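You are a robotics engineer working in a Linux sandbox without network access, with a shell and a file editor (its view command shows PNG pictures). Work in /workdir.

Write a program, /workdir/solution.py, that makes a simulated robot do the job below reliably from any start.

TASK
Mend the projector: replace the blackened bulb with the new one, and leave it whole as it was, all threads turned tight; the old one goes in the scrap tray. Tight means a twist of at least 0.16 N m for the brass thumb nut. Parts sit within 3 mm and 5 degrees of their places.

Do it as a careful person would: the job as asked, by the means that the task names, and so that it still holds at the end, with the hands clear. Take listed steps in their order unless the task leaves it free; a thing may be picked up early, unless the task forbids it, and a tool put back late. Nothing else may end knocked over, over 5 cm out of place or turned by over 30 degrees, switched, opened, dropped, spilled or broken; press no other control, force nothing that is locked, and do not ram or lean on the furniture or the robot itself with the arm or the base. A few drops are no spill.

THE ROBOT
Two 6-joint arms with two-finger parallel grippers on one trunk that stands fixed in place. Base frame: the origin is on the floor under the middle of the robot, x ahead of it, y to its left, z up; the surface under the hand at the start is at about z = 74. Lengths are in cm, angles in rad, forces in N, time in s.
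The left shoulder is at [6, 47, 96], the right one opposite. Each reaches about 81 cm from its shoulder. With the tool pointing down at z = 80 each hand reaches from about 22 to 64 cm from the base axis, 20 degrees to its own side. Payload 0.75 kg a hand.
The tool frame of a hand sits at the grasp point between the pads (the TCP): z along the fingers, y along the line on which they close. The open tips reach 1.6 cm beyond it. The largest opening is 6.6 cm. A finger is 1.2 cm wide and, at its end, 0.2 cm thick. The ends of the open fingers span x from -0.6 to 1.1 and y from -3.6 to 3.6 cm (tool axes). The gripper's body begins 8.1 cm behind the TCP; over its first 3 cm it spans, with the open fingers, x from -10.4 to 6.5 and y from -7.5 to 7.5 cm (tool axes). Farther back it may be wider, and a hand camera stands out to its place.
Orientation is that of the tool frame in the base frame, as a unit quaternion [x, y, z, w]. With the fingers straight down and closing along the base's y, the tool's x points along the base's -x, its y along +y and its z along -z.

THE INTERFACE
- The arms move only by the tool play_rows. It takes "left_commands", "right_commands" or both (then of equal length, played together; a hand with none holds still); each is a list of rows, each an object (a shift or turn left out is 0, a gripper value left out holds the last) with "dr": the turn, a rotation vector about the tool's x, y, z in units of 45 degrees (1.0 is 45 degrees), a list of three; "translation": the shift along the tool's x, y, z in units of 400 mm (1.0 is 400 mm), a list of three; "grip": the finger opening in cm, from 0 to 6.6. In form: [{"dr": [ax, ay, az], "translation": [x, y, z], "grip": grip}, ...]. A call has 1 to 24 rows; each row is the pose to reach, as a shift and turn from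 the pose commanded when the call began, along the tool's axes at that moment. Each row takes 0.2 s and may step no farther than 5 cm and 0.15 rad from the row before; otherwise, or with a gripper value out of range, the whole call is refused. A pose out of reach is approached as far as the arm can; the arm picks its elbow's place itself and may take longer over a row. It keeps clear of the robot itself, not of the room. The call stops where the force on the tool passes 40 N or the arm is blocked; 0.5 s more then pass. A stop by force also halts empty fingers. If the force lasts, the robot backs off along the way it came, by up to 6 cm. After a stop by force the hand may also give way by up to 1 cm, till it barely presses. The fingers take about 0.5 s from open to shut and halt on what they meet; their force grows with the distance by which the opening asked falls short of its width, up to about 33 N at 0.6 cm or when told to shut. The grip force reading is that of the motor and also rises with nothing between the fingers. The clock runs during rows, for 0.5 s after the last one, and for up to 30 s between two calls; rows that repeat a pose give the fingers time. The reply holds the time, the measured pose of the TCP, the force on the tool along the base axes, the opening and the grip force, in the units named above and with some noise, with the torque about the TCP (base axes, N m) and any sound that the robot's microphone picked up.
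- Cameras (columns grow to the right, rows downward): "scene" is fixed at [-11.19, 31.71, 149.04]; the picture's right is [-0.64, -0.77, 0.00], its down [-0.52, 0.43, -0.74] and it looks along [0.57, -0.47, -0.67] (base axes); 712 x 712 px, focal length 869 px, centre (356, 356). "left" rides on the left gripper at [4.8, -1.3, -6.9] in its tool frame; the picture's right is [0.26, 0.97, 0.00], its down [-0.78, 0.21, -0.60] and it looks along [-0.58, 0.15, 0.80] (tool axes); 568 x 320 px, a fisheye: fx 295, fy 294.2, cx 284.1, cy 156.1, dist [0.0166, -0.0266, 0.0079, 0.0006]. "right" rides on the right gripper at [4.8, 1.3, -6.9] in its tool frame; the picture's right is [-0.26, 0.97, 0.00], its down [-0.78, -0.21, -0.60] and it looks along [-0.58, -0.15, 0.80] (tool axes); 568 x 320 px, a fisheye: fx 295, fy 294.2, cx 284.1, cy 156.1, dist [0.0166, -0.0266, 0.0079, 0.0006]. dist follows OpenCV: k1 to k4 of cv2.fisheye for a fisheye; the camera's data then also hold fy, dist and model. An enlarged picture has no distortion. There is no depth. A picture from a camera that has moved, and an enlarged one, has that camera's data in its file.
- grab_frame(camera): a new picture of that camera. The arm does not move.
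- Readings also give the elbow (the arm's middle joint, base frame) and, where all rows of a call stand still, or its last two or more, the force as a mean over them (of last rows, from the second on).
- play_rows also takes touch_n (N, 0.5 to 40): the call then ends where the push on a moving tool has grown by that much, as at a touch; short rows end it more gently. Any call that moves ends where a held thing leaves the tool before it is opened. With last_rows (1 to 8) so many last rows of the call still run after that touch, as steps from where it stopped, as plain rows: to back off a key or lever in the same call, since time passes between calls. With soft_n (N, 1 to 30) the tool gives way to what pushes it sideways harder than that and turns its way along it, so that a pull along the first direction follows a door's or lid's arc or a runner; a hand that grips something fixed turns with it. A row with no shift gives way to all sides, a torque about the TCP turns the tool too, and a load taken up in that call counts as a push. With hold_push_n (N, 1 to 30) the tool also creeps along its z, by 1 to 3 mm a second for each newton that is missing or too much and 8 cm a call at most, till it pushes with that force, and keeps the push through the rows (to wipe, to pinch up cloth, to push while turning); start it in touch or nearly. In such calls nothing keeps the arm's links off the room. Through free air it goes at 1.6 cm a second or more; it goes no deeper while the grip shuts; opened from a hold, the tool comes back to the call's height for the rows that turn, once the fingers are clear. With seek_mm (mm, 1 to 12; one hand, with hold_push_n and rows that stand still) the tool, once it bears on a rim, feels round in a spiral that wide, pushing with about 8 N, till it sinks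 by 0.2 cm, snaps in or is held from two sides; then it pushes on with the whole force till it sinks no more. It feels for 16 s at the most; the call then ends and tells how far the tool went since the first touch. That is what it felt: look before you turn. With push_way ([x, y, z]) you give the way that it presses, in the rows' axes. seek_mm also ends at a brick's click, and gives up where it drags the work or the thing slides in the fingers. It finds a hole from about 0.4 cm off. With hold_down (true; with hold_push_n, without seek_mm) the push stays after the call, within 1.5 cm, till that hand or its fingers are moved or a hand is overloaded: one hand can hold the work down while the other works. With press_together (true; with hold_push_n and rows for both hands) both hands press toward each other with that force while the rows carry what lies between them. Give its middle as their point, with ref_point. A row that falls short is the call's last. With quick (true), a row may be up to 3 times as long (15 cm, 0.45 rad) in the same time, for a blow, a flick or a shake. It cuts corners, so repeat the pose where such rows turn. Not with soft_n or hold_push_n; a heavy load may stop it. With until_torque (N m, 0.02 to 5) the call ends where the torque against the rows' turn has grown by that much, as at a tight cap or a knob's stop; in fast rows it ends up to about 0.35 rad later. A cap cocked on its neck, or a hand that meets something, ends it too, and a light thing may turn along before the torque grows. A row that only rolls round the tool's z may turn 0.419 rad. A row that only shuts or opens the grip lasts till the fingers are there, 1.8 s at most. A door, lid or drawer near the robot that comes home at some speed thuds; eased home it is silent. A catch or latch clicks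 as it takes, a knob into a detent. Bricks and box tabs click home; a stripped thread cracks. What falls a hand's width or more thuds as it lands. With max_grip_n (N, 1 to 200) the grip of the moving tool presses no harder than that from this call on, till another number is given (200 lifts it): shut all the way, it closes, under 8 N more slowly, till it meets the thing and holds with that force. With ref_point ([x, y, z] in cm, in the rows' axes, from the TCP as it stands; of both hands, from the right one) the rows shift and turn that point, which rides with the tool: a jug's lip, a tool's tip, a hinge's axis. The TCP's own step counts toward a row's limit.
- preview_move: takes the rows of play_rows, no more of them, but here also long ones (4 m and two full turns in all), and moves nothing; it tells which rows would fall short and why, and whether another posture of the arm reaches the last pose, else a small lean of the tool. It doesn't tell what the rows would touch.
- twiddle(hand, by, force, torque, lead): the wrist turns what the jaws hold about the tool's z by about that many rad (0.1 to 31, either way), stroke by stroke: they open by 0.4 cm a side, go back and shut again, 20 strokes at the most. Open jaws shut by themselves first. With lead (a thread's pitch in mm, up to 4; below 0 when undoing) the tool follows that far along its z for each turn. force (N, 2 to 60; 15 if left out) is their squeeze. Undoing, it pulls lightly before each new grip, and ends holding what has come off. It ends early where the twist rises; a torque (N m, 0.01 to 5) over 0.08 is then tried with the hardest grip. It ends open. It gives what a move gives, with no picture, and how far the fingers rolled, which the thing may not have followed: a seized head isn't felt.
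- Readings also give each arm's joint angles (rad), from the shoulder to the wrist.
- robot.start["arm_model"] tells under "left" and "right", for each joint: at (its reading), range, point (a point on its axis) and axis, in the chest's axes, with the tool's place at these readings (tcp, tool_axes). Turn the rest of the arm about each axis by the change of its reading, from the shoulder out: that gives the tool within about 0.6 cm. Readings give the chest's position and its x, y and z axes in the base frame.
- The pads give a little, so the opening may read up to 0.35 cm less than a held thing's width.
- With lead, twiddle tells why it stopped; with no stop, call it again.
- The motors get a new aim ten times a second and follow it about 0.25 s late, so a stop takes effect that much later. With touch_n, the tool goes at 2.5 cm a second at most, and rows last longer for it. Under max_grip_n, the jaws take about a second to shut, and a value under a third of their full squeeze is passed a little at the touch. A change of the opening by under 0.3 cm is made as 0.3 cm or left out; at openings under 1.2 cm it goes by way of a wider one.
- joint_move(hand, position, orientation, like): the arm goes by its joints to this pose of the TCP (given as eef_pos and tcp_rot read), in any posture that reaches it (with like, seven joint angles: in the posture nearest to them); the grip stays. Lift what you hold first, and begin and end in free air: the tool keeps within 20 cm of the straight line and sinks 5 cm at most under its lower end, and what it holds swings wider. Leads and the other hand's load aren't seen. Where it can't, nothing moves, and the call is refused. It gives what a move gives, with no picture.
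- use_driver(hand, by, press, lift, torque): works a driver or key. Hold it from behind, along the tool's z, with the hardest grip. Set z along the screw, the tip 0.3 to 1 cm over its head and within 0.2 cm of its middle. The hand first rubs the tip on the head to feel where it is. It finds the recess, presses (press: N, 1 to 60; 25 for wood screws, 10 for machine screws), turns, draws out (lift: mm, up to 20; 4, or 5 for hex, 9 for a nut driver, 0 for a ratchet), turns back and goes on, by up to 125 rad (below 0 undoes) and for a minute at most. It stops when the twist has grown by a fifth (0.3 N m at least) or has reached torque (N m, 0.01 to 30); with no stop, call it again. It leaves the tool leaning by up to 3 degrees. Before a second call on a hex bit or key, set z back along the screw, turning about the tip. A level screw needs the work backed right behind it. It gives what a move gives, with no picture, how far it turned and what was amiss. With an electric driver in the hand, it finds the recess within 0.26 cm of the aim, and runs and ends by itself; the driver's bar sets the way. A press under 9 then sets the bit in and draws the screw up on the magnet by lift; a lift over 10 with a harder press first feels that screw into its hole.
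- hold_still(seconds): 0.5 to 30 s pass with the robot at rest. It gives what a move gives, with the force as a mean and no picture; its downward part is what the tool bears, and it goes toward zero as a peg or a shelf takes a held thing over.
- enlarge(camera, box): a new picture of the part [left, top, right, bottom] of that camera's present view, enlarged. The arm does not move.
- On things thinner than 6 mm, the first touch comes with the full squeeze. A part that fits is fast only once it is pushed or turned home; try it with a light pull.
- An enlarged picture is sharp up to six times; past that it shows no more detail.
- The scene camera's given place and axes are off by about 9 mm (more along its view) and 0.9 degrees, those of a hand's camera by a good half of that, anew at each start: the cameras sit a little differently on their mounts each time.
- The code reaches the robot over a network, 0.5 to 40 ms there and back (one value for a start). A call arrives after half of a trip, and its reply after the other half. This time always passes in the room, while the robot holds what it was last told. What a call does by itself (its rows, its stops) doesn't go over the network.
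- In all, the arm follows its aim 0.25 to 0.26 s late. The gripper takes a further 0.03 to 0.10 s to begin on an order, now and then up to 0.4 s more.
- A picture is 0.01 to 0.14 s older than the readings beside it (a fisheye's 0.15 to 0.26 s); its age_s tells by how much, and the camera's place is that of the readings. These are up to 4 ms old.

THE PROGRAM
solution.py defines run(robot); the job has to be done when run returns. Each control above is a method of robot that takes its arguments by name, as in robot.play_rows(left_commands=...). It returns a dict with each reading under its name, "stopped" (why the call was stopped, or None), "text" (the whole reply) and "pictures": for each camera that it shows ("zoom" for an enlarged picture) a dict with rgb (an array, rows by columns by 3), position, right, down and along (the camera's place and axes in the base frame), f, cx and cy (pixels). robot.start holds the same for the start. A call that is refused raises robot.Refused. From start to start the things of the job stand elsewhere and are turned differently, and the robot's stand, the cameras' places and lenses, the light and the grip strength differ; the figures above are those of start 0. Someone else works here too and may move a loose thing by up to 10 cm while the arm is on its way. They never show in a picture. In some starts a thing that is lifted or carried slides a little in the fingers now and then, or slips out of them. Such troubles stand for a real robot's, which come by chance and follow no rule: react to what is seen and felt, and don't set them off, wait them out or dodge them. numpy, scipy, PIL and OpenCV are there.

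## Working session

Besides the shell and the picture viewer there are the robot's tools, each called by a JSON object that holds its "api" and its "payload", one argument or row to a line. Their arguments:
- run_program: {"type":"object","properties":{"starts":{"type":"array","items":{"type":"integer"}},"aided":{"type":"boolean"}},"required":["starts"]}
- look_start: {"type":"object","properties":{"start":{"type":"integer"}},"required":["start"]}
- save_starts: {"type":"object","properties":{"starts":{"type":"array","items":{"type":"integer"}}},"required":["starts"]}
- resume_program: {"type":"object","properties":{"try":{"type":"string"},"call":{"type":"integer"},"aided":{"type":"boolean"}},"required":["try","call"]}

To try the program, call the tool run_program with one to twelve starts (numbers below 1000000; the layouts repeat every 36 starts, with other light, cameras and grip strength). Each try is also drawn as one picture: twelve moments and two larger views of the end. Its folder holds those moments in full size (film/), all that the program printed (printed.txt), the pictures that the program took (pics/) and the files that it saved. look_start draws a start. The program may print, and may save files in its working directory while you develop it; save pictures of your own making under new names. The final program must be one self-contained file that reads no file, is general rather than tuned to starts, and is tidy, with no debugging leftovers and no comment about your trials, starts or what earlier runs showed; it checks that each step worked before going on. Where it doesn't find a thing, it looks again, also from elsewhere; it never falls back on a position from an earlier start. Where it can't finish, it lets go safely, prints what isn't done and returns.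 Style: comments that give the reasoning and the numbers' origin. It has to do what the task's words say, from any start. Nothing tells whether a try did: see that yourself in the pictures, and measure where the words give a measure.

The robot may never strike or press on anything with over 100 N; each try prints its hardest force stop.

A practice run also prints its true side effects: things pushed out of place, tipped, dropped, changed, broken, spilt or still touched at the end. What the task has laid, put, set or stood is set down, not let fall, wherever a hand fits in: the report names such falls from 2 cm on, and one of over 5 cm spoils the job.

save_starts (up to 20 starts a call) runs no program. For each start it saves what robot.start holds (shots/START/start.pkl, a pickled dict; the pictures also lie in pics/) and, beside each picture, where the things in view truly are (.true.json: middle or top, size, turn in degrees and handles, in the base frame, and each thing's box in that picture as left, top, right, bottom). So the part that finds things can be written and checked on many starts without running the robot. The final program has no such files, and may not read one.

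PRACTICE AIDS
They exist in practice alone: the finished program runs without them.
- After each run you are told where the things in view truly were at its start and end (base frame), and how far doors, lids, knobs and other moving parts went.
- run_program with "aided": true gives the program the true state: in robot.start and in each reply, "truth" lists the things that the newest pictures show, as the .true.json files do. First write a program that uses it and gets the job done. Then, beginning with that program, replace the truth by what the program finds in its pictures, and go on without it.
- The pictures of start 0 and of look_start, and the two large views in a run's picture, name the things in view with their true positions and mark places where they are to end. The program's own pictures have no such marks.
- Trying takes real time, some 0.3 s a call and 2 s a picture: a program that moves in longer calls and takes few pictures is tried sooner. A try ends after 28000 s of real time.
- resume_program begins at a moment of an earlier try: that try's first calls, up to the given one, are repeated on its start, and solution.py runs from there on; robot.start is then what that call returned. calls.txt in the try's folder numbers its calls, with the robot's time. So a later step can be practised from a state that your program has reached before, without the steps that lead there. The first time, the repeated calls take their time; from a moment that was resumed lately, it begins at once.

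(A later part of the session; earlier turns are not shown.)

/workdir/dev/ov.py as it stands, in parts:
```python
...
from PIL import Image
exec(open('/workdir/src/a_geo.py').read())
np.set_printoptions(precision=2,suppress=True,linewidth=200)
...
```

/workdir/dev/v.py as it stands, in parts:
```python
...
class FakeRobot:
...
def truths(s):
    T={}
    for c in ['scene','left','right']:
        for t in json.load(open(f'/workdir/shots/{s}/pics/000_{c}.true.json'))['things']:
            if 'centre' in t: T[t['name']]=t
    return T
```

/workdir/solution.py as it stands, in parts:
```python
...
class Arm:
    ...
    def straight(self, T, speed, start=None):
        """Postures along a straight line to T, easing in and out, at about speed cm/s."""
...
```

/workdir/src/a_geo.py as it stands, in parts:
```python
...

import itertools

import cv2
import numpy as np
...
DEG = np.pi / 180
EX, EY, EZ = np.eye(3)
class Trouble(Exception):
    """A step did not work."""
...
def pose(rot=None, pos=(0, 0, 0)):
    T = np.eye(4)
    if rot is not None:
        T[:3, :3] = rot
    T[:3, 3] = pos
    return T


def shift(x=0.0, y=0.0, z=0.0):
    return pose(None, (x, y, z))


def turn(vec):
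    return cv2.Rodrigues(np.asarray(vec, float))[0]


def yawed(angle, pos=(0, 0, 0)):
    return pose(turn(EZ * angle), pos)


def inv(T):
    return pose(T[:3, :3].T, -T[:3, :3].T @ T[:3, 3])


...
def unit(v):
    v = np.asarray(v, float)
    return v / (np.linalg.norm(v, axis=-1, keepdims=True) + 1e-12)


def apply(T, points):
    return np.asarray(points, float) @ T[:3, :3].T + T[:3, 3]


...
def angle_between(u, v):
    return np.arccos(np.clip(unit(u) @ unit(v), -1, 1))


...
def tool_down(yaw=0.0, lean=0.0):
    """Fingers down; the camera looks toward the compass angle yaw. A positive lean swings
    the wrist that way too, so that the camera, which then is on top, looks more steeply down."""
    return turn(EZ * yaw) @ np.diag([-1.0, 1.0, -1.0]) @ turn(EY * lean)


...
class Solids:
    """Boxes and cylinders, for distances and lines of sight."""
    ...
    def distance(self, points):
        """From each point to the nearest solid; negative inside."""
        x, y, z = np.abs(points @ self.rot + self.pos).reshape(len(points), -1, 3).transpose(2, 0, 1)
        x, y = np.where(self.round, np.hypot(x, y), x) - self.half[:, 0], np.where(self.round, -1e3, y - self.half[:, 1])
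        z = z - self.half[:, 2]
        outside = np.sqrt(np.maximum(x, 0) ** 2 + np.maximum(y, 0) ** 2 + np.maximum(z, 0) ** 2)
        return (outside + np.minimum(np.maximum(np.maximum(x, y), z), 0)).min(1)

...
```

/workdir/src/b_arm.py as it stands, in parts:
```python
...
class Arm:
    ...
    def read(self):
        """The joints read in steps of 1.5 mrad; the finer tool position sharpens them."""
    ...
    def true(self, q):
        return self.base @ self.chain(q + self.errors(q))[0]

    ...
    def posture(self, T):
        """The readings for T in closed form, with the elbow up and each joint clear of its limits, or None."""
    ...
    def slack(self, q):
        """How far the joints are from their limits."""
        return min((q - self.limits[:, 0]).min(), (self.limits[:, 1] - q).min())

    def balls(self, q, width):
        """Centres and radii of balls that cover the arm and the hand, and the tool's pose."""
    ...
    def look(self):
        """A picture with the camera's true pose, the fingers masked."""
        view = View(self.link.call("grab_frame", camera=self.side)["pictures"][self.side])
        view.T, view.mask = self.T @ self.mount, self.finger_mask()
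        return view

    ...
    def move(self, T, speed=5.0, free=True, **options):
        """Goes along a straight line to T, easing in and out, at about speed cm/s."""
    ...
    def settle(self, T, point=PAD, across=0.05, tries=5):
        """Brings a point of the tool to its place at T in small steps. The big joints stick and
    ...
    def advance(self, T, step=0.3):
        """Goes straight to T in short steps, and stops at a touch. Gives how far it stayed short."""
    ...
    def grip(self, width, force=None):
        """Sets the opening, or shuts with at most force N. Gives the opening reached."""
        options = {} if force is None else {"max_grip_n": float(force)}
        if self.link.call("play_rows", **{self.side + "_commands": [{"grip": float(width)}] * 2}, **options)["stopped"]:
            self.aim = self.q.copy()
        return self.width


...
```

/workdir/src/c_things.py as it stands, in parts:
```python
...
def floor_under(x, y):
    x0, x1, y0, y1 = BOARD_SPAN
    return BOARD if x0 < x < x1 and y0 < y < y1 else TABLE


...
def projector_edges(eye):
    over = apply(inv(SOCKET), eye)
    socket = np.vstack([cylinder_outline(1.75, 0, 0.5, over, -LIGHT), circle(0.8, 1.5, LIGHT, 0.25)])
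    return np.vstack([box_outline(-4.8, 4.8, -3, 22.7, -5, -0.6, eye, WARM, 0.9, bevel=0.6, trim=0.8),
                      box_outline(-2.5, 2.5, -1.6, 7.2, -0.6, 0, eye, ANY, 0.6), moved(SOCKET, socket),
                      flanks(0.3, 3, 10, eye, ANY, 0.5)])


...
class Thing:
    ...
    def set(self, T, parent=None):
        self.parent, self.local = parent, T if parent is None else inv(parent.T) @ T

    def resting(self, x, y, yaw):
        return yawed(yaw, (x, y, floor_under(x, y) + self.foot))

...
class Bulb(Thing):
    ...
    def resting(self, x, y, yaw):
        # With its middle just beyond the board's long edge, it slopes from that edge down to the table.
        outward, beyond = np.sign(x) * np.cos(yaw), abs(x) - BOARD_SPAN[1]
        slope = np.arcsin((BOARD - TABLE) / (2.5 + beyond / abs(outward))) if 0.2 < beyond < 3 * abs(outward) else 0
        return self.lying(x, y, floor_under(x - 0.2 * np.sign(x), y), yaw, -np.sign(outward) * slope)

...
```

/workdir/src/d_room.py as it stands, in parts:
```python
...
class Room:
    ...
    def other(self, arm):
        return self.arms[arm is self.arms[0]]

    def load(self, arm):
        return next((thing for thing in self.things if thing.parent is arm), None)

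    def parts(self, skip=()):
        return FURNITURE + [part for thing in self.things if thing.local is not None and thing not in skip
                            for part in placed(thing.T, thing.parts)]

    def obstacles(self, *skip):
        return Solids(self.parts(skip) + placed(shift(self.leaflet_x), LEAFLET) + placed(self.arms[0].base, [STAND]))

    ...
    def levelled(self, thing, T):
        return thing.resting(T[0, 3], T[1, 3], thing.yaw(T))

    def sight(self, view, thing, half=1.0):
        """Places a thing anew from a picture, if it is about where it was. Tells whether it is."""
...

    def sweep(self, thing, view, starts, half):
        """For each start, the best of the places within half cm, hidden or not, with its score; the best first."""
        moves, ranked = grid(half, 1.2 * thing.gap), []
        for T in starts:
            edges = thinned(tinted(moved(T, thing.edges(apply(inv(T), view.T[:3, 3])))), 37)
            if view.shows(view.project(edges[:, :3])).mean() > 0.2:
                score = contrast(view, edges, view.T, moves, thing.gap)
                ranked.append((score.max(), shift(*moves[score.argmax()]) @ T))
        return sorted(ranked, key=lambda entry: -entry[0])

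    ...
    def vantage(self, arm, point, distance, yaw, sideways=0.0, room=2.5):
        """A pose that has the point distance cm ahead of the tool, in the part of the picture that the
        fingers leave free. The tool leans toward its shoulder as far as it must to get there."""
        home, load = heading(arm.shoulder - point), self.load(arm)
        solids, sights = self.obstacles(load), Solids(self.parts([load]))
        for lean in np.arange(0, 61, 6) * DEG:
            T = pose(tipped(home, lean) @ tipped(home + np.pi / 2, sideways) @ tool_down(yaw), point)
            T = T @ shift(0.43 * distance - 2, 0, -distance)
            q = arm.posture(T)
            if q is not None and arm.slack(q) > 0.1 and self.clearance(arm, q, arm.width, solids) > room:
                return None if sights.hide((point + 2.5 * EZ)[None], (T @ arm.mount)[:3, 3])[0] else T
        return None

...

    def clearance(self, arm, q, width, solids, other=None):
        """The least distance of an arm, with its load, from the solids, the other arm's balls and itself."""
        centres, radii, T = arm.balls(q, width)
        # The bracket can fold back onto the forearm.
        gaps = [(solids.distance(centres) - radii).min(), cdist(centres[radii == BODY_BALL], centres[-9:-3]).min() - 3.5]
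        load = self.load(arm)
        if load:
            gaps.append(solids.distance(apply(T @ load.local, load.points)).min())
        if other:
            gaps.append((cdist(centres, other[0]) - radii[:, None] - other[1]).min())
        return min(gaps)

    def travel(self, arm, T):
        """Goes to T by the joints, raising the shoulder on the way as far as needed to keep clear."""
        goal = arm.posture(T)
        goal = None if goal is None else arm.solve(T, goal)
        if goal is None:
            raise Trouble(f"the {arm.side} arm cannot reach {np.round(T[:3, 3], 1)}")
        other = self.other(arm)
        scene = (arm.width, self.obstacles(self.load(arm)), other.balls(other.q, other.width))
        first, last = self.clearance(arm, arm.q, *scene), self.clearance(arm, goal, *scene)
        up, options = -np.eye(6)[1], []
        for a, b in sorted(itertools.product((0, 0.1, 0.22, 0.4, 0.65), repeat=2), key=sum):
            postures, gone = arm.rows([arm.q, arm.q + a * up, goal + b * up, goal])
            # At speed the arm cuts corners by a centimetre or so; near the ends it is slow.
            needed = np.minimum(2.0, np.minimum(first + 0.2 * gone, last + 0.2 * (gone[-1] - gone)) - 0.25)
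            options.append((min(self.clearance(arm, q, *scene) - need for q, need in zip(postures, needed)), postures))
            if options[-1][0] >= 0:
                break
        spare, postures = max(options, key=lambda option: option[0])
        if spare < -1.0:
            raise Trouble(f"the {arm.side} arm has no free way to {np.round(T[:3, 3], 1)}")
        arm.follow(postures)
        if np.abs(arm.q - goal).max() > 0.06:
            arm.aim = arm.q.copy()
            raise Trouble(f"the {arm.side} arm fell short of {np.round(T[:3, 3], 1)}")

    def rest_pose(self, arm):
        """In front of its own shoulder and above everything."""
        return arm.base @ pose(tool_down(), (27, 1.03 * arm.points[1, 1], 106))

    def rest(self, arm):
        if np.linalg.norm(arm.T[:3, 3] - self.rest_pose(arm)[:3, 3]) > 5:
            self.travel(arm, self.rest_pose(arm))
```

View /workdir/pics/b.jpg

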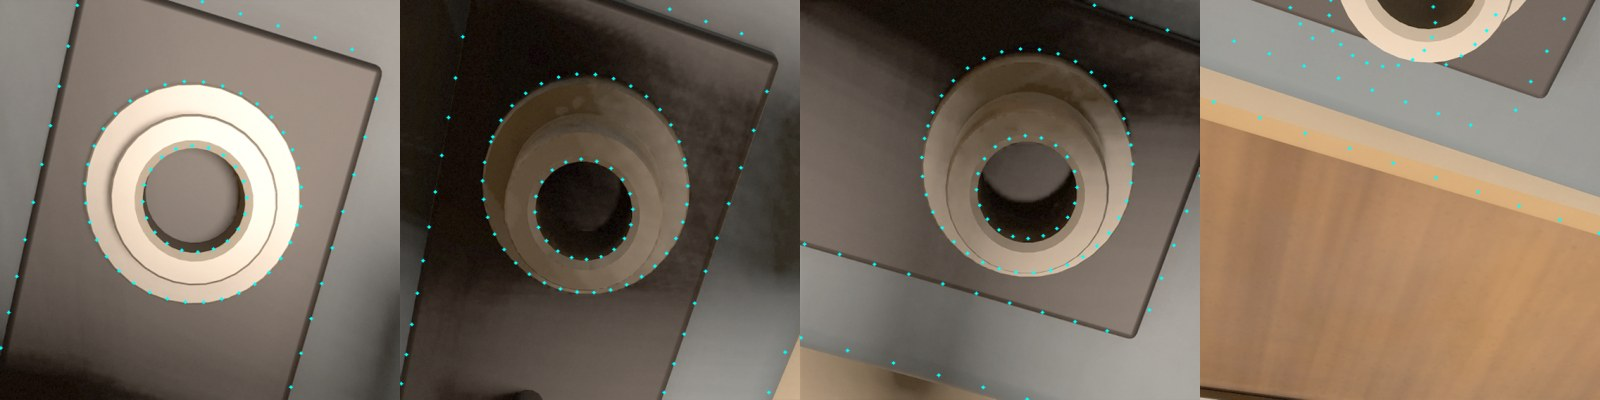

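```bash
cd /workdir && sed -i 's/-1.6, 7.2, -0.6, 0/-1.6, 7.05, -0.6, 0/g' src/c_things.py && python3 - <<'E'
s=open('/workdir/src/d_room.py').read()
s=s.replace("def clearance(self, arm, q, width, solids, other=None):","def clearance(self, arm, q, width, solids, load=None, other=None):")
s=s.replace('''        load = self.load(arm)
        if load:
            gaps''','''        if load:
            gaps''')
s=s.replace("self.clearance(arm, q, arm.width, solids) > room","self.clearance(arm, q, arm.width, solids, load) > room")
s=s.replace('''        other = self.other(arm)
        scene = (arm.width, self.obstacles(self.load(arm)), other.balls(other.q, other.width))''','''        other, load = self.other(arm), self.load(arm)
        scene = (arm.width, self.obstacles(load), load, other.balls(other.q, other.width))''')
s=s.replace('''    def sweep(self''','''    def sight_load(self, arm):
        """Places what a hand holds anew from a picture. Tells whether it was seen there."""
        thing, view, tool = self.load(arm), arm.look(), arm.T
        # The pads leave it free to swing about their line, and to slide, mostly downward.
        sigma = np.array([0.7 * DEG, 4 * DEG, 1.2 * DEG, 0.3, 0.06, 0.3])
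        guesses = [inv(tool) @ shift(0, 0, -drop) @ thing.T for drop in np.arange(0, 2.1, 0.25)]
        fits = []
        for guess in guesses:
            fits.append(self.fit(thing, view, guess, sigma, 0.2, tool))
            if fits[0].sure and fits[0].share > 0.7:
                break
        fit = max(fits, key=lambda fit: fit.good * fit.score)
        if fit.sure:
            thing.set(fit.T, arm)
        return fit.sure

    def sweep(self''')
open('/workdir/src/d_room.py','w').write(s)
s=open('/workdir/src/a_geo.py').read()
s=s.replace("import itertools\n","import itertools\nfrom collections import namedtuple\n")
open('/workdir/src/a_geo.py','w').write(s)
E
cat > src/e_job.py <<'E'


# ------------------------------------------------------------------ handling

# How a thing is handled: its width between the pads, the opening to go round it with, the squeeze (N),
# how far it reaches above the fingertips, and how far it must rise to come free of its seat.
Hold = namedtuple("Hold", "width opening squeeze depth lift")
HOLDS = {"nut": Hold(2.6, 4.2, 12, 1.0, 2.2), "cover": Hold(5.8, OPEN, 25, 3.0, 11.8),
         "heat glass": Hold(4.3, 6.2, 14, 3.0, 9.2), "old bulb": Hold(2.5, 4.0, 20, 2.4, 3.0),
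         "new bulb": Hold(2.5, 3.8, 20, 2.4, 3.0)}
HOVER = 2.5  # cm of air under the fingers or their load before they go down
# With this lean the wrist stands right over the pads' middle.
CENTRED = -np.arctan2(PAD[0], PAD[2] - WRIST[2])


def grasp_at(point, yaw=0.0, lean=0.0, twist=0.0):
    """The tool's pose with the pads' middle at a point."""
    return pose(tool_down(yaw, lean) @ turn(EZ * twist), point) @ shift(*-PAD)


def spins(T, cost=0.0, step=15 * DEG):
    """The poses in which a round thing fills the same place."""
    return [(cost, T @ yawed(a)) for a in np.arange(0, 2 * np.pi - 1e-6, step)]


def upright(thing):
    return thing.T[2, 2] > 0.9


class Handler(Room):
    """Plans and makes the moves that take a thing and put it somewhere else."""

    def grasps(self, thing):
        """Ways to hold a thing, in its own frame, each with a cost."""
        depth = HOLDS[thing.name].depth
        if thing is self.cover:  # across its width, over its middle
            return [(abs(a) / 30, grasp_at((0, 2.8, -depth), yaw * DEG, a * DEG)) for a in (0, -15, 15, -30) for yaw in (-90, 90)]
        if thing is self.glass:
            return [(abs(a) / 30, grasp_at((0, 0, -depth), 0, a * DEG)) for a in (0, -12, -24, 12, 24)]
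        if thing is self.nut:
            return [(abs(a) / 8, grasp_at((0, 0, 1.5 - depth), 0, CENTRED + a * DEG)) for a in (0, -4, -8, 4, 8, -14)]
        if upright(thing):
            return [(abs(a) / 8, grasp_at((0, 0, 3.8 - depth), 0, a * DEG)) for a in (0, -6, -12, 6, 12, -20)]
        # A lying bulb is taken across, 4 mm behind the fingertips, with the camera on the side of its
        # tip: then the camera is on top and sees the socket when the bulb stands. A twist lets the
        # fingers into a narrow gap; shutting, they turn the bulb straight.
        return sorted(((abs(a - 65) / 40 + abs(z - 0.3) / 2 + abs(twist) / 10,
                        grasp_at((0, 0, z), 0, a * DEG, twist * DEG) @ shift(0, 0, 0.3))
                       for a in (50, 65, 80, 95) for z in (0.3, 1.6, -0.9) for twist in (0, -14, 14)), key=lambda g: g[0])

    def spots(self, thing, wish):
        """Free places on the board, and on the table before it, each with a cost."""
        standing = Solids(self.parts([thing])[2:])
        options = []
        for x, y in itertools.product((-14, -6.5, -3, 0, 3, 6), np.arange(-18, 37, 3)):
            for yaw in np.arange(0, thing.symmetry, 45 * DEG) if thing.symmetry else [0]:
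                T = thing.resting(x, y, yaw)
                T = shift(*(T[:3, 3] - apply(T, thing.points.mean(0)))[:2]) @ T
                points = apply(T, thing.points[::3])
                low, high = points.min(0) - 0.6, points.max(0) + 0.6
                gap = standing.distance(points).min()
                if gap > 1.5 and floor_under(*low[:2]) == floor_under(*high[:2]) == floor_under(x, y):
                    cost = 0.08 * np.hypot(x - wish[0], y - wish[1]) + 2 / min(gap, 4)
                    options += [(cost, T)] if thing is self.cover else spins(T, cost, 30 * DEG)
        return options

    def seats(self, thing):
        T = self.projector.T @ thing.seat
        return [(0.0, T)] if thing is self.cover else spins(T)

    def strain(self, arm, T, width, solids, other=None):
        """A cost for a pose that grows as it nears an obstacle or a joint's limit."""
        q = arm.posture(T) if T[2, 2] < 0.1 else None
        gap = 0 if q is None else self.clearance(arm, q, width, solids, None, other)
        return 0.4 / min(gap, 2.5) + 0.04 / (arm.slack(q) + 0.02) if gap > 0.1 else np.inf

    def cheapest(self, arm, thing, options, grasp, lift, limit=np.inf):
        """Of a thing's poses, the one at which an arm best comes to it, holds it and lifts it; with the cost."""
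        hold, solids, best = HOLDS[thing.name], self.obstacles(thing), (limit, None)
        for cost, T in sorted(options, key=lambda option: option[0]):
            tool = T @ grasp
            for X, width in ((tool, hold.opening), (shift(0, 0, lift) @ tool, hold.width),
                             (tool @ shift(0, 0, -hold.depth - HOVER), hold.opening)):
                if cost < best[0]:
                    cost += self.strain(arm, X, width, solids)
            if cost < best[0]:
                best = (cost, T)
        return best

    def plan(self, thing, goals, lift, arms=None):
        """The arm, and the tool's pose in the thing's frame, that serve both to take it and to put it
        at one of the goals, coming down by lift. None if there are none."""
        starts = [(0.0, thing.T)] if thing is self.cover else spins(thing.T)
        rise = HOLDS[thing.name].lift if thing.parent is self.projector else HOVER
        least, best = np.inf, None
        for (cost, grasp), arm in itertools.product(self.grasps(thing), arms or self.arms):
            take, start = self.cheapest(arm, thing, starts, grasp, rise, least - cost)
            if start is not None:
                put, goal = self.cheapest(arm, thing, goals, inv(self.pinched(inv(grasp))), lift, least - cost - take) if goals else (0, start)
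                if goal is not None:
                    least, best = cost + take + put, (arm, inv(thing.T) @ start @ grasp)
        return best

    @staticmethod
    def pinched(local):
        """Where a thing in the tool frame comes to lie when the fingers shut on it: midway, along the pads."""
        axis = local[:3, 2]
        T = shift(*PAD) @ pose(turn(np.cross(axis, unit(axis * [1, 0, 1])))) @ shift(*-PAD) @ local
        return shift(0, -T[1, 3]) @ T

    def approach(self, arm, thing, grasp):
        """Brings the open fingers round a thing, looking twice on the way."""
        hold = HOLDS[thing.name]
        self.travel(arm, thing.T @ grasp @ shift(0, 0, -hold.depth - HOVER))
        arm.grip(hold.opening)
        for back, half in ((hold.depth + 0.7, 2.0), (hold.depth + 0.4, 0.5)):
            if not self.sight(arm.look(), thing, half) and half > 1:
                thing.lost = True
                raise Trouble(f"the {thing.name} is not where it was")
            arm.move(thing.T @ grasp @ shift(0, 0, -back))
        arm.settle(thing.T @ grasp @ shift(0, 0, -back), across=0.08)
        short = arm.advance(thing.T @ grasp, 0.5)
        if short > 0.45:
            raise Trouble(f"the fingers met something {short:.1f} cm short of the {thing.name}")

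    def pinch(self, arm, thing, squeeze):
        width = arm.grip(0, squeeze)
        if not -0.45 < width - HOLDS[thing.name].width < 0.15:
            raise Trouble(f"the fingers shut to {width:.1f} cm on the {thing.name}")

    def take(self, arm, thing, grasp):
        """Grips a thing and lifts it clear."""
        hold = HOLDS[thing.name]
        rise = hold.lift if thing.parent is self.projector else HOVER
        self.rest(self.other(arm))
        self.approach(arm, thing, grasp)
        self.pinch(arm, thing, hold.squeeze)
        thing.parent, thing.local = arm, self.pinched(inv(arm.T) @ thing.T)
        self.lift(arm, rise)

    def lift(self, arm, rise):
        """Raises the load by rise cm, and by as much more as it slides in the fingers."""
        thing = self.load(arm)
        top = thing.T[2, 3] + rise
        for _ in range(2):
            if top - thing.T[2, 3] > 0.3:
                arm.move(shift(0, 0, top - thing.T[2, 3]) @ arm.T, 3.0, False)
                self.check_load(arm)

    def check_load(self, arm):
        thing = self.load(arm)
        if arm.width < HOLDS[thing.name].width - 0.7:
            thing.set(thing.T)
            thing.lost = True
            raise Trouble(f"the {thing.name} slipped out of the fingers")
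        if thing is not self.old:
            self.sight_load(arm)

    def carry(self, arm, goals, lift):
        """Carries the load to lift cm above the best of the goals, and gives that goal."""
        thing = self.load(arm)
        _, goal = self.cheapest(arm, thing, goals, inv(thing.local), lift)
        if goal is None:
            raise Trouble(f"the {arm.side} arm cannot bring the {thing.name} to its place")
        self.rest(self.other(arm))
        self.travel(arm, shift(0, 0, lift) @ goal @ inv(thing.local))
        self.check_load(arm)
        return goal

    def release(self, arm, parent=None):
        thing = self.load(arm)
        hold = HOLDS[thing.name]
        thing.set(thing.T, parent)
        arm.grip(hold.opening)
        arm.move(arm.T @ shift(0, 0, -hold.depth - HOVER), 4.0, False)

    def set_down(self, arm, goals):
        """Sets the load down at one of the goals, feeling for the floor."""
        thing = self.load(arm)
        goal = self.carry(arm, goals, HOVER)
        arm.move(shift(0, 0, 1.5) @ goal @ inv(thing.local))
        short = arm.advance(shift(0, 0, -0.8) @ goal @ inv(thing.local)) - 0.8
        if short > 1.3:
            raise Trouble(f"something is under the {thing.name}")
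        self.release(arm)
        thing.set(self.levelled(thing, thing.T))
        if not self.sight(arm.look(), thing, 2.0):
            thing.lost = True

    def insert(self, arm, leeway):
        """Lowers the load into its seat on the projector, trying a little to each side where it catches."""
        thing = self.load(arm)
        lift = HOLDS[thing.name].lift
        goal = inv(self.projector.T) @ self.carry(arm, self.seats(thing), lift)
        ring = [np.array([np.cos(a), np.sin(a), 0]) for a in np.arange(6) * 60 * DEG]
        for offset in [np.zeros(3)] + [0.16 * way for way in ring] + [0.3 * turn(EZ * 30 * DEG) @ way for way in ring]:
            T = shift(*offset) @ self.projector.T @ goal @ inv(thing.local)
            above = shift(0, 0, arm.T[2, 3] - T[2, 3]) @ T
            arm.move(above, 2.0)
            arm.settle(above, thing.local[:3, 3])
            short = arm.advance(shift(0, 0, 1.8) @ T, 0.6) if lift > 4 and above[2, 3] - T[2, 3] > 2.2 else 0
            if short < 0.3:
                arm.advance(shift(0, 0, -0.5) @ T, 0.25)
            self.check_load(arm)
            if thing.T[2, 3] - (self.projector.T @ goal)[2, 3] < leeway:
                return
            arm.move(shift(0, 0, 0.8) @ arm.T, 2.0, False)
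        raise Trouble(f"the {thing.name} does not go into its seat")
E
cat > dev/p1.py <<'E'
exec(open('/workdir/dev/v.py').read())
def world(s,flip=0):
    room=Handler(FakeRobot(s)); T=truths(s); o=np.array(T['brass thumb nut']['centre'])*[1,1,0]
    for a in room.arms: a.base=shift(*-o); a.q=a.posture(room.rest_pose(a)); a.aim=a.q.copy()
    t=T['scrap tray']; c=t['centre']-o; room.tray.set(room.tray.resting(c[0],c[1],t['yaw']*DEG+(0 if t['size'][0]<t['size'][1] else np.pi/2)))
    t=T['new bulb']; c=t['centre']-o; room.new.set(room.new.resting(c[0],c[1],(t['yaw']+90+180*flip)*DEG)); room.leaflet_x=max(11.5,c[0]+3.5)
    return room,o
def desc(room,th,p):
    if p is None: return 'NONE'
    a,G=p; T=th.T@G
    return f"{a.side[0]} lean{np.degrees(angle_between(G[:3,2],-EZ)):.0f} tilt{np.degrees(angle_between(T[:3,2],-EZ)):.0f}"
if __name__=='__main__':
  for s in map(int,sys.argv[1:]):
    room,o=world(s); out=f'{s} {o[:2]}'; t0=time.time()
    for th,wish in ((room.nut,(-6,36)),(room.cover,(6,30)),(room.glass,(-6,29))):
        goals=room.spots(th,wish); p=room.plan(th,goals,HOVER); out+=' | '+desc(room,th,p)
        if p:
            c,g=room.cheapest(p[0],th,goals,p[1],HOVER); th.set(g); out+=f' {g[:2,3].round()}'
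    room.old.parent=room.old.local=None
    for flip in (0,1):
        r2,_=world(s,flip); room.new.set(r2.new.T)
        out+=' || '+desc(room,room.new,room.plan(room.new,room.seats(room.new),3))
    print(out,round(time.time()-t0,1),flush=True)
E
python3 -c "
import json
print([t for t in json.load(open('shots/0/pics/000_scene.true.json'))['things'] if 'tray' in t['name']])"
(python3 dev/p1.py $(seq 0 17) > /tmp/o1 2>&1 &  python3 dev/p1.py $(seq 18 35) > /tmp/o2 2>&1; wait); sleep 20; cat /tmp/o1 /tmp/o2
```

```text
[{'name': 'scrap tray', 'top': [36.7, -12.8, 75.4], 'size': [6.6, 10.6], 'yaw': -90.0}, {'name': 'scrap tray', 'centre': [36.7, -12.8, 76.1], 'size': [7.5, 11.5, 2.2], 'yaw': -90.0, 'tilt': 0, 'foot_top_z': [75.0, 77.2], 'box': [329, 402, 442, 499]}]
0 [36.7  5.1] | l lean1 tilt1 [-6. 36.] | l lean0 tilt0 [ 5. 35.] | l lean0 tilt0 [-6. 30.] || NONE || r lean65 tilt25 8.0
1 [36.7  5.1] | l lean1 tilt1 [-6. 36.] | l lean0 tilt0 [ 5. 35.] | l lean0 tilt0 [-6. 30.] || r lean65 tilt25 || r lean65 tilt25 5.3
2 [36.7  5.1] | l lean1 tilt1 [-6. 36.] | l lean0 tilt0 [ 5. 35.] | l lean0 tilt0 [-6. 30.] || NONE || NONE 4.2
3 [41.7 15.1] | l lean1 tilt1 [-6. 36.] | l lean0 tilt0 [ 1. 31.] | l lean0 tilt0 [-6. 30.] || l lean80 tilt10 || r lean65 tilt29 6.2
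4 [41.7  0.1] | l lean7 tilt7 [-6. 36.] | l lean15 tilt15 [ 1. 31.] | l lean0 tilt0 [-6. 30.] || r lean65 tilt25 || r lean65 tilt25 5.7
5 [41.7  5.1] | l lean1 tilt1 [-6. 36.] | l lean0 tilt0 [ 1. 31.] | l lean0 tilt0 [-6. 30.] || r lean65 tilt25 || NONE 8.3
6 [41.7 -4.9] | r lean1 tilt1 [-14.   9.] | l lean30 tilt30 [ 3. 30.] | l lean12 tilt12 [-6. 30.] || NONE || r lean80 tilt10 5.6
7 [41.7  5.1] | l lean1 tilt1 [-6. 36.] | l lean0 tilt0 [ 1. 31.] | l lean0 tilt0 [-6. 30.] || NONE || r lean65 tilt25 7.6
8 [36.7  0.1] | l lean1 tilt1 [-6. 36.] | l lean0 tilt0 [ 1. 31.] | l lean0 tilt0 [-6. 30.] || r lean65 tilt25 || r lean65 tilt29 8.2
9 [41.7  5.1] | l lean1 tilt1 [-6. 36.] | l lean0 tilt0 [ 1. 31.] | l lean0 tilt0 [-6. 30.] || l lean80 tilt18 || r lean65 tilt25 8.0
10 [41.7  0.1] | l lean7 tilt7 [-6. 36.] | l lean15 tilt15 [ 1. 31.] | l lean0 tilt0 [-6. 30.] || r lean50 tilt40 || NONE 3.6
11 [41.7  5.1] | l lean1 tilt1 [-6. 36.] | l lean0 tilt0 [ 1. 31.] | l lean0 tilt0 [-6. 30.] || NONE || NONE 3.6
12 [46.7  5.1] | l lean7 tilt7 [-6. 36.] | l lean15 tilt15 [ 3. 30.] | l lean0 tilt0 [-6. 30.] || NONE || r lean65 tilt29 3.8
13 [41.7  0.1] | l lean7 tilt7 [-6. 36.] | l lean15 tilt15 [ 1. 31.] | l lean0 tilt0 [-6. 30.] || r lean65 tilt25 || r lean65 tilt25 4.0
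14 [46.7  5.1] | l lean7 tilt7 [-6. 36.] | l lean15 tilt15 [ 3. 30.] | l lean0 tilt0 [-6. 30.] || l lean80 tilt18 || r lean65 tilt25 6.5
15 [36.7 10.1] | l lean1 tilt1 [-6. 36.] | l lean0 tilt0 [ 5. 35.] | l lean0 tilt0 [-6. 30.] || r lean65 tilt25 || r lean65 tilt29 9.0
16 [36.7 10.1] | l lean1 tilt1 [-6. 36.] | l lean0 tilt0 [ 5. 35.] | l lean0 tilt0 [-6. 30.] || r lean65 tilt25 || r lean65 tilt25 11.2
17 [41.7  5.1] | l lean1 tilt1 [-6. 36.] | l lean0 tilt0 [ 1. 31.] | l lean0 tilt0 [-6. 30.] || r lean65 tilt25 || NONE 8.4
18 [51.7 10.1] | l lean7 tilt7 [-6. 36.] | l lean15 tilt15 [ 5. 35.] | l lean0 tilt0 [-6. 30.] || NONE || NONE 3.4
19 [51.7 10.1] | l lean7 tilt7 [-6. 36.] | l lean15 tilt15 [ 5. 35.] | l lean0 tilt0 [-6. 30.] || NONE || NONE 4.5
20 [36.7 15.1] | l lean1 tilt1 [-6. 36.] | l lean0 tilt0 [ 5. 35.] | l lean0 tilt0 [-6. 30.] || NONE || l lean50 tilt29 6.2
21 [41.7  5.1] | l lean1 tilt1 [-6. 36.] | l lean0 tilt0 [ 1. 31.] | l lean0 tilt0 [-6. 30.] || r lean80 tilt18 || r lean80 tilt18 5.8
22 [41.7 15.1] | l lean1 tilt1 [-6. 36.] | l lean0 tilt0 [ 1. 31.] | l lean0 tilt0 [-6. 30.] || NONE || l lean50 tilt40 7.4
23 [41.7 10.1] | l lean1 tilt1 [-6. 36.] | l lean0 tilt0 [ 1. 31.] | l lean0 tilt0 [-6. 30.] || l lean80 tilt10 || r lean65 tilt25 6.5
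24 [41.7  5.1] | l lean1 tilt1 [-6. 36.] | l lean0 tilt0 [ 1. 31.] | l lean0 tilt0 [-6. 30.] || r lean65 tilt25 || NONE 7.7
25 [46.7 10.1] | l lean1 tilt1 [-6. 36.] | l lean0 tilt0 [ 3. 30.] | l lean0 tilt0 [-6. 30.] || NONE || NONE 6.8
26 [36.7  0.1] | l lean1 tilt1 [-6. 36.] | l lean0 tilt0 [ 1. 31.] | l lean0 tilt0 [-6. 30.] || NONE || NONE 8.5
27 [41.7  0.1] | l lean7 tilt7 [-6. 36.] | l lean15 tilt15 [ 1. 31.] | l lean0 tilt0 [-6. 30.] || NONE || r lean65 tilt25 7.0
28 [36.7 15.1] | l lean1 tilt1 [-6. 36.] | l lean0 tilt0 [ 5. 35.] | l lean0 tilt0 [-6. 30.] || r lean65 tilt25 || NONE 5.1
29 [36.7 10.1] | l lean1 tilt1 [-6. 36.] | l lean0 tilt0 [ 5. 35.] | l lean0 tilt0 [-6. 30.] || NONE || r lean65 tilt29 3.5
30 [41.7 15.1] | l lean1 tilt1 [-6. 36.] | l lean0 tilt0 [ 1. 31.] | l lean0 tilt0 [-6. 30.] || l lean80 tilt10 || l lean80 tilt10 4.8
31 [46.7 10.1] | l lean1 tilt1 [-6. 36.] | l lean0 tilt0 [ 3. 30.] | l lean0 tilt0 [-6. 30.] || NONE || NONE 3.3
32 [46.7 10.1] | l lean1 tilt1 [-6. 36.] | l lean0 tilt0 [ 3. 30.] | l lean0 tilt0 [-6. 30.] || l lean80 tilt18 || r lean65 tilt29 6.0
33 [41.7  5.1] | l lean1 tilt1 [-6. 36.] | l lean0 tilt0 [ 1. 31.] | l lean0 tilt0 [-6. 30.] || r lean65 tilt25 || NONE 8.8
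34 [46.7 15.1] | l lean1 tilt1 [-6. 36.] | l lean0 tilt0 [ 3. 36.] | l lean0 tilt0 [-6. 30.] || l lean80 tilt10 || NONE 5.9
35 [41.7 15.1] | l lean1 tilt1 [-6. 36.] | l lean0 tilt0 [ 1. 31.] | l lean0 tilt0 [-6. 30.] || NONE || NONE 5.0
```

```bash
cd /workdir && python3 - <<'E'
s=open('/workdir/src/e_job.py').read()
a=s.index("        # A lying bulb is taken across"); b=s.index("    def seats(self")
s=s[:a]+'''        # A lying bulb is taken across, 4 mm behind the fingertips. A twist lets the fingers into
        # a narrow gap; as they shut, they turn the bulb straight.
        return sorted(((abs(abs(a) - 70) / 40 + abs(z - 0.3) / 2 + abs(twist) / 10,
                        grasp_at((0, 0, z), 0, a * DEG, twist * DEG) @ shift(0, 0, 0.3))
                       for a in (50, 65, 80, 100, 115, 130, -50, -65, -80, -100, -115, -130)
                       for z in (0.3, 1.6, -0.9) for twist in (0, -14, 14)), key=lambda grasp: grasp[0])

    def spots(self, thing, wish):
        """Free places on the board, and on the table before it, each with a cost; the best first."""
        standing = Solids(self.parts([thing])[2:])
        options = []
        for x, y in itertools.product((-14, -6.5, -3, 0, 3, 6), np.arange(-18, 37, 3)):
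            for yaw in np.arange(0, thing.symmetry, 45 * DEG) if thing.symmetry else [0]:
                T = thing.resting(x, y, yaw)
                T = shift(*(T[:3, 3] - apply(T, thing.points.mean(0)))[:2]) @ T
                points = apply(T, thing.points[::3])
                low, high = points.min(0) - 0.6, points.max(0) + 0.6
                gap = standing.distance(points).min()
                if gap > 1.4 and floor_under(*low[:2]) == floor_under(*high[:2]) == floor_under(x, y):
                    options.append((0.08 * np.hypot(x - wish[0], y - wish[1]) + 2 / min(gap, 4), T))
        return sorted(options, key=lambda option: option[0])

'''+s[b:]
s=s.replace("def plan(self, thing, goals, lift, arms=None):","def plan(self, thing, grasps, goals, lift, arms=None):").replace("itertools.product(self.grasps(thing), arms","itertools.product(grasps, arms")
open('/workdir/src/e_job.py','w').write(s)
E
cat > dev/p2.py <<'E'
exec(open('/workdir/dev/p1.py').read().split("if __name__")[0])
for s in map(int,sys.argv[1:]):
    out=f'{s}'; t0=time.time()
    for flip in (0,1):
        room,o=world(s,flip)
        for th in (room.nut,room.cover,room.glass,room.old): th.parent=th.local=None
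        th=room.new; p=room.plan(th,room.grasps(th),None,3)
        out+=f' || {th.T[:3,3].round(1)} {np.degrees(th.yaw(th.T)):.0f} '+desc(room,th,p)
        if p:
            a,G=p; T=th.T@G; out+=f" gap {room.clearance(a,a.posture(T),3.8,room.obstacles(th)):.2f} z{apply(G,PAD)[2]:.1f} tw{np.degrees(np.arcsin(G[2,1])):.0f}"
    print(out,round(time.time()-t0,1),flush=True)
E
python3 dev/p2.py 0 2 5 6 7 10 11 12 17 18 19 20 > /tmp/o1 2>&1 &  python3 dev/p2.py 22 24 25 26 27 28 29 31 33 34 35 > /tmp/o2 2>&1; wait; cat /tmp/o1 /tmp/o2
```

```text
0 || [-4.6 -7.4 76.2] 47 l lean80 tilt18 gap 0.27 z-1.0 tw0 || [-4.6 -7.4 76.2] -133 r lean80 tilt18 gap 0.26 z0.2 tw-0 4.7
2 || [ 1.7 -5.3 76.2] -2 NONE || [ 1.7 -5.3 76.2] 178 NONE 3.3
5 || [ 7.2 -8.4 76.2] -153 r lean65 tilt25 gap 0.70 z0.2 tw0 || [ 7.2 -8.4 76.2] 27 r lean115 tilt25 gap 0.70 z0.4 tw0 1.8
6 || [-5.  -8.2 76.2] 52 r lean100 tilt10 gap 0.64 z-0.8 tw-0 || [-5.  -8.2 76.2] -128 r lean80 tilt10 gap 0.79 z1.5 tw0 2.2
7 || [  8.  -10.1  76.2] 35 r lean115 tilt25 gap 0.70 z0.4 tw-0 || [  8.  -10.1  76.2] -145 r lean65 tilt25 gap 0.70 z0.2 tw0 1.6
10 || [-2.8 -5.6 76.2] -162 r lean65 tilt25 gap 0.40 z1.5 tw-0 || [-2.8 -5.6 76.2] 18 r lean100 tilt18 gap 0.23 z-0.8 tw-14 7.6
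11 || [ 4.6 -8.6 76.2] 79 r lean100 tilt10 gap 0.39 z1.7 tw14 || [ 4.6 -8.6 76.2] -101 NONE 4.9
12 || [ 8.3 -7.  76.2] -16 r lean115 tilt29 gap 0.18 z0.4 tw0 || [ 8.3 -7.  76.2] 164 r lean65 tilt29 gap 0.18 z0.2 tw-0 1.3
17 || [ 14.9 -14.   75.2] -112 r lean65 tilt25 gap 0.70 z0.2 tw-0 || [ 14.9 -14.   75.2] 68 r lean115 tilt25 gap 0.70 z0.4 tw-0 1.9
18 || [-0.9 -5.8 76.2] -1 NONE || [-0.9 -5.8 76.2] 179 NONE 3.1
19 || [ 9.4  0.2 76.2] 160 NONE || [ 9.4  0.2 76.2] -20 NONE 1.4
20 || [10.5 -6.2 75.8] 55 l lean100 tilt4 gap 0.48 z-0.8 tw-0 || [10.5 -6.2 75.7] -125 l lean80 tilt4 gap 0.61 z1.5 tw-0 1.7
22 || [-3.6 -6.3 76.2] 30 l lean100 tilt18 gap 0.27 z-0.8 tw0 || [-3.6 -6.3 76.2] -150 l lean65 tilt25 gap 0.70 z1.5 tw0 2.4
24 || [-3.9 -6.1 76.2] -139 r lean65 tilt25 gap 0.67 z1.5 tw0 || [-3.9 -6.1 76.2] 41 r lean100 tilt18 gap 0.27 z-0.8 tw-0 3.1
25 || [-0.7 -5.6 76.2] -6 NONE || [-0.7 -5.6 76.2] 174 NONE 3.3
26 || [ 5.1 -4.8 76.2] 167 r lean80 tilt18 gap 0.25 z-1.0 tw0 || [ 5.1 -4.8 76.2] -13 r lean80 tilt18 gap 0.27 z1.5 tw0 2.8
27 || [ 8.9 -8.9 76.2] 64 r lean100 tilt10 gap 0.68 z0.4 tw0 || [ 8.9 -8.9 76.2] -116 r lean65 tilt25 gap 0.70 z0.2 tw-0 0.8
28 || [-5.5 -8.4 76.2] -77 l lean80 tilt10 gap 0.50 z-1.0 tw0 || [-5.5 -8.4 76.2] 103 l lean80 tilt10 gap 0.47 z0.2 tw-0 2.7
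29 || [ 6.6 -7.  76.2] -15 l lean100 tilt10 gap 0.79 z0.4 tw0 || [ 6.6 -7.  76.2] 165 l lean80 tilt10 gap 0.62 z0.2 tw0 3.7
31 || [ 4.  -6.7 76.2] 114 NONE || [ 4.  -6.7 76.2] -66 NONE 4.1
33 || [ 6.6 -9.6 76.2] -173 r lean65 tilt25 gap 0.69 z0.2 tw-0 || [ 6.6 -9.6 76.2] 7 r lean100 tilt10 gap 0.79 z0.4 tw0 2.1
34 || [ 4.9 -6.7 76.2] 134 l lean80 tilt10 gap 0.59 z-1.0 tw-0 || [ 4.9 -6.7 76.2] -46 l lean100 tilt10 gap 0.80 z1.7 tw0 3.5
35 || [  4.1 -10.1  76.2] -84 NONE || [  4.1 -10.1  76.2] 96 NONE 5.1
```

```bash
cd /workdir && cat > dev/p3.py <<'E'
exec(open('/workdir/dev/p1.py').read().split("if __name__")[0])
for s in map(int,sys.argv[1:]):
    for flip in (0,1):
        room,o=world(s,flip)
        for th in (room.nut,room.cover,room.glass,room.old): th.parent=th.local=None
        th=room.new; S=room.obstacles(th); res=[]
        for a in (30,45,60,75,90,105,120,135,150):
          for sg in (1,-1):
            for z,w in ((-3.1,2.4),(-1.0,3.3),(0.3,3.3),(1.6,3.3),(2.4,3.3)):
              for tw in (0,-14,14):
                G=grasp_at((0,0,z),0,sg*a*DEG,tw*DEG)@shift(0,0,0.2)
                for sp in range(-40,41,10):
                    T=th.T@yawed((sp+(180 if sg>0 else 0))*DEG)@G
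                    for arm in room.arms:
                        q=arm.posture(T)
                        if q is None: continue
                        c,r,_=arm.balls(q,w+(0.25 if tw else 0)); d=S.distance(c)-r; k=d.argmin()
                        res.append((round(d[k],2),round(d[132:].min(),1),arm.side[0],sg*a,z,tw,sp))
        res.sort(reverse=True)
        print(s,flip,th.T[:2,3].round(1),round(np.degrees(th.yaw(th.T))))
        for f in (lambda r:r[4]>-3 and r[5]==0,lambda r:r[4]>-3,lambda r:r[4]<-3 and r[5]==0): print('    ',[tuple(x if isinstance(x,str) else float(x) for x in r) for r in res if f(r)][:2],flush=True)
E
python3 dev/p3.py 2 18 25 > /tmp/o1 2>&1 &  python3 dev/p3.py 11 19 31 35 > /tmp/o2 2>&1; wait; cat /tmp/o1 /tmp/o2
```

```text
2 0 [ 1.7 -5.3] -2
     [(0.36, 1.9, 'r', 90.0, 2.4, 0.0, 20.0), (0.36, 0.6, 'r', -90.0, 2.4, 0.0, 20.0)]
     [(0.36, 1.9, 'r', 90.0, 2.4, 0.0, 20.0), (0.36, 0.6, 'r', -90.0, 2.4, 0.0, 20.0)]
     [(0.02, 0.1, 'l', -105.0, -3.1, 0.0, 10.0), (-0.01, 0.7, 'l', 105.0, -3.1, 0.0, 10.0)]
2 1 [ 1.7 -5.3] 178
     [(-0.2, 1.4, 'r', -105.0, -1.0, 0.0, -10.0), (-0.23, -0.1, 'r', 90.0, -1.0, 0.0, -10.0)]
     [(-0.05, 2.6, 'r', -105.0, -1.0, -14.0, -20.0), (-0.11, 2.0, 'r', 90.0, -1.0, -14.0, -20.0)]
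     [(0.52, 2.2, 'r', -90.0, -3.1, 0.0, -20.0), (0.41, 0.6, 'r', -105.0, -3.1, 0.0, -20.0)]
18 0 [-0.9 -5.8] -1
     [(-0.43, 3.7, 'l', 120.0, -1.0, 0.0, 10.0), (-0.44, 2.7, 'r', -135.0, -1.0, 0.0, 10.0)]
     [(-0.4, 3.2, 'r', 120.0, -1.0, 14.0, 30.0), (-0.41, 2.0, 'r', 135.0, -1.0, 14.0, 30.0)]
     [(0.61, 3.2, 'l', 105.0, -3.1, 0.0, 10.0), (0.52, 5.6, 'r', 120.0, -3.1, 0.0, 10.0)]
18 1 [-0.9 -5.8] 179
     [(0.25, 3.9, 'r', -75.0, 2.4, 0.0, -20.0), (0.19, 4.4, 'r', 60.0, 2.4, 0.0, -10.0)]
     [(0.25, 3.9, 'r', -75.0, 2.4, 0.0, -20.0), (0.19, 4.4, 'r', 60.0, 2.4, 0.0, -10.0)]
     [(-0.58, 1.6, 'l', 45.0, -3.1, 0.0, -10.0), (-0.61, 1.5, 'l', -45.0, -3.1, 0.0, 0.0)]
25 0 [-0.7 -5.6] -6
     [(-0.38, 2.4, 'l', -120.0, -1.0, 0.0, 10.0), (-0.39, 2.4, 'r', -120.0, -1.0, 0.0, 10.0)]
     [(-0.36, 2.6, 'r', 120.0, -1.0, 14.0, 30.0), (-0.37, 2.6, 'l', 120.0, -1.0, 14.0, 30.0)]
     [(0.52, 2.2, 'r', 90.0, -3.1, 0.0, 20.0), (0.48, 2.0, 'r', -90.0, -3.1, 0.0, 20.0)]
25 1 [-0.7 -5.6] 174
     [(0.17, 2.8, 'r', 75.0, 2.4, 0.0, -20.0), (0.17, 2.8, 'l', 75.0, 2.4, 0.0, -20.0)]
     [(0.17, 2.8, 'r', 75.0, 2.4, 0.0, -20.0), (0.17, 2.8, 'l', 75.0, 2.4, 0.0, -20.0)]
     [(-0.4, 0.0, 'l', -75.0, -3.1, 0.0, -10.0), (-0.46, 0.0, 'l', -60.0, -3.1, 0.0, -10.0)]
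11 0 [ 4.6 -8.6] 79
     [(0.56, 2.8, 'r', -105.0, 2.4, 0.0, 0.0), (0.53, 1.8, 'r', 105.0, 2.4, 0.0, 10.0)]
     [(0.73, 3.0, 'r', 105.0, 2.4, 14.0, 0.0), (0.73, 2.3, 'r', -105.0, 2.4, 14.0, 0.0)]
     [(0.02, 0.2, 'r', -135.0, -3.1, 0.0, 30.0), (-0.0, 0.9, 'r', 105.0, -3.1, 0.0, 20.0)]
11 1 [ 4.6 -8.6] -101
     [(0.17, 1.9, 'r', 75.0, -1.0, 0.0, -10.0), (0.16, 0.7, 'r', -60.0, -1.0, 0.0, -20.0)]
     [(0.17, 1.9, 'r', 75.0, -1.0, 0.0, -10.0), (0.16, 0.7, 'r', -60.0, -1.0, 0.0, -20.0)]
     [(0.85, 3.3, 'r', -75.0, -3.1, 0.0, 0.0), (0.85, 2.5, 'r', 75.0, -3.1, 0.0, 0.0)]
19 0 [9.4 0.2] 160
     [(0.09, 0.1, 'l', 75.0, 1.6, 0.0, 20.0), (-0.12, -0.1, 'l', 75.0, 2.4, 0.0, 10.0)]
     [(0.09, 0.1, 'l', 75.0, 1.6, 0.0, 20.0), (-0.0, 0.1, 'l', 75.0, 1.6, 14.0, 30.0)]
     [(-0.01, -0.0, 'l', 60.0, -3.1, 0.0, 20.0), (-1.52, -1.5, 'l', -60.0, -3.1, 0.0, 30.0)]
19 1 [9.4 0.2] -20
     [(-0.05, -0.1, 'l', -120.0, 2.4, 0.0, -20.0), (-0.2, -0.2, 'l', -120.0, 2.4, 0.0, -10.0)]
     [(0.2, 0.2, 'l', -120.0, 2.4, -14.0, -10.0), (0.07, 0.1, 'l', 105.0, -1.0, -14.0, -10.0)]
     [(-0.67, -0.7, 'l', -105.0, -3.1, 0.0, -20.0), (-0.81, -0.8, 'l', -105.0, -3.1, 0.0, -10.0)]
31 0 [ 4.  -6.7] 114
     [(-0.05, 0.9, 'l', 90.0, 2.4, 0.0, -20.0), (-0.06, 1.5, 'l', 90.0, 2.4, 0.0, -30.0)]
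     [(0.0, 0.9, 'r', -105.0, 2.4, 14.0, -30.0), (-0.01, 1.2, 'l', 90.0, 2.4, 14.0, -30.0)]
     [(0.27, 3.1, 'r', -105.0, -3.1, 0.0, -20.0), (0.19, 4.2, 'r', 105.0, -3.1, 0.0, -20.0)]
31 1 [ 4.  -6.7] -66
     [(0.04, 2.1, 'r', -60.0, 2.4, 0.0, 20.0), (-0.02, 4.2, 'r', -75.0, 2.4, 0.0, 20.0)]
     [(0.04, 2.1, 'r', -60.0, 2.4, 0.0, 20.0), (-0.02, 4.2, 'r', -75.0, 2.4, 0.0, 20.0)]
     [(-0.16, 1.0, 'r', -75.0, -3.1, 0.0, 30.0), (-0.18, 2.5, 'r', 75.0, -3.1, 0.0, 30.0)]
35 0 [  4.1 -10.1] -84
     [(0.06, 0.5, 'l', -120.0, 2.4, 0.0, -20.0), (0.03, 0.2, 'l', 120.0, 2.4, 0.0, -20.0)]
     [(0.29, 1.9, 'l', -105.0, 2.4, -14.0, -10.0), (0.24, 1.2, 'l', -120.0, 2.4, -14.0, -10.0)]
     [(-0.04, 0.9, 'l', -105.0, -3.1, 0.0, -20.0), (-0.04, 0.3, 'l', 105.0, -3.1, 0.0, -20.0)]
35 1 [  4.1 -10.1] 96
     [(-0.21, 2.4, 'l', 75.0, -1.0, 0.0, 10.0), (-0.21, 1.4, 'l', -75.0, -1.0, 0.0, 10.0)]
     [(-0.09, 0.4, 'l', 60.0, -1.0, -14.0, 20.0), (-0.16, 0.2, 'l', 60.0, 2.4, -14.0, 20.0)]
     [(0.27, 1.4, 'l', -75.0, -3.1, 0.0, 10.0), (0.26, 0.5, 'l', 60.0, -3.1, 0.0, 20.0)]
```

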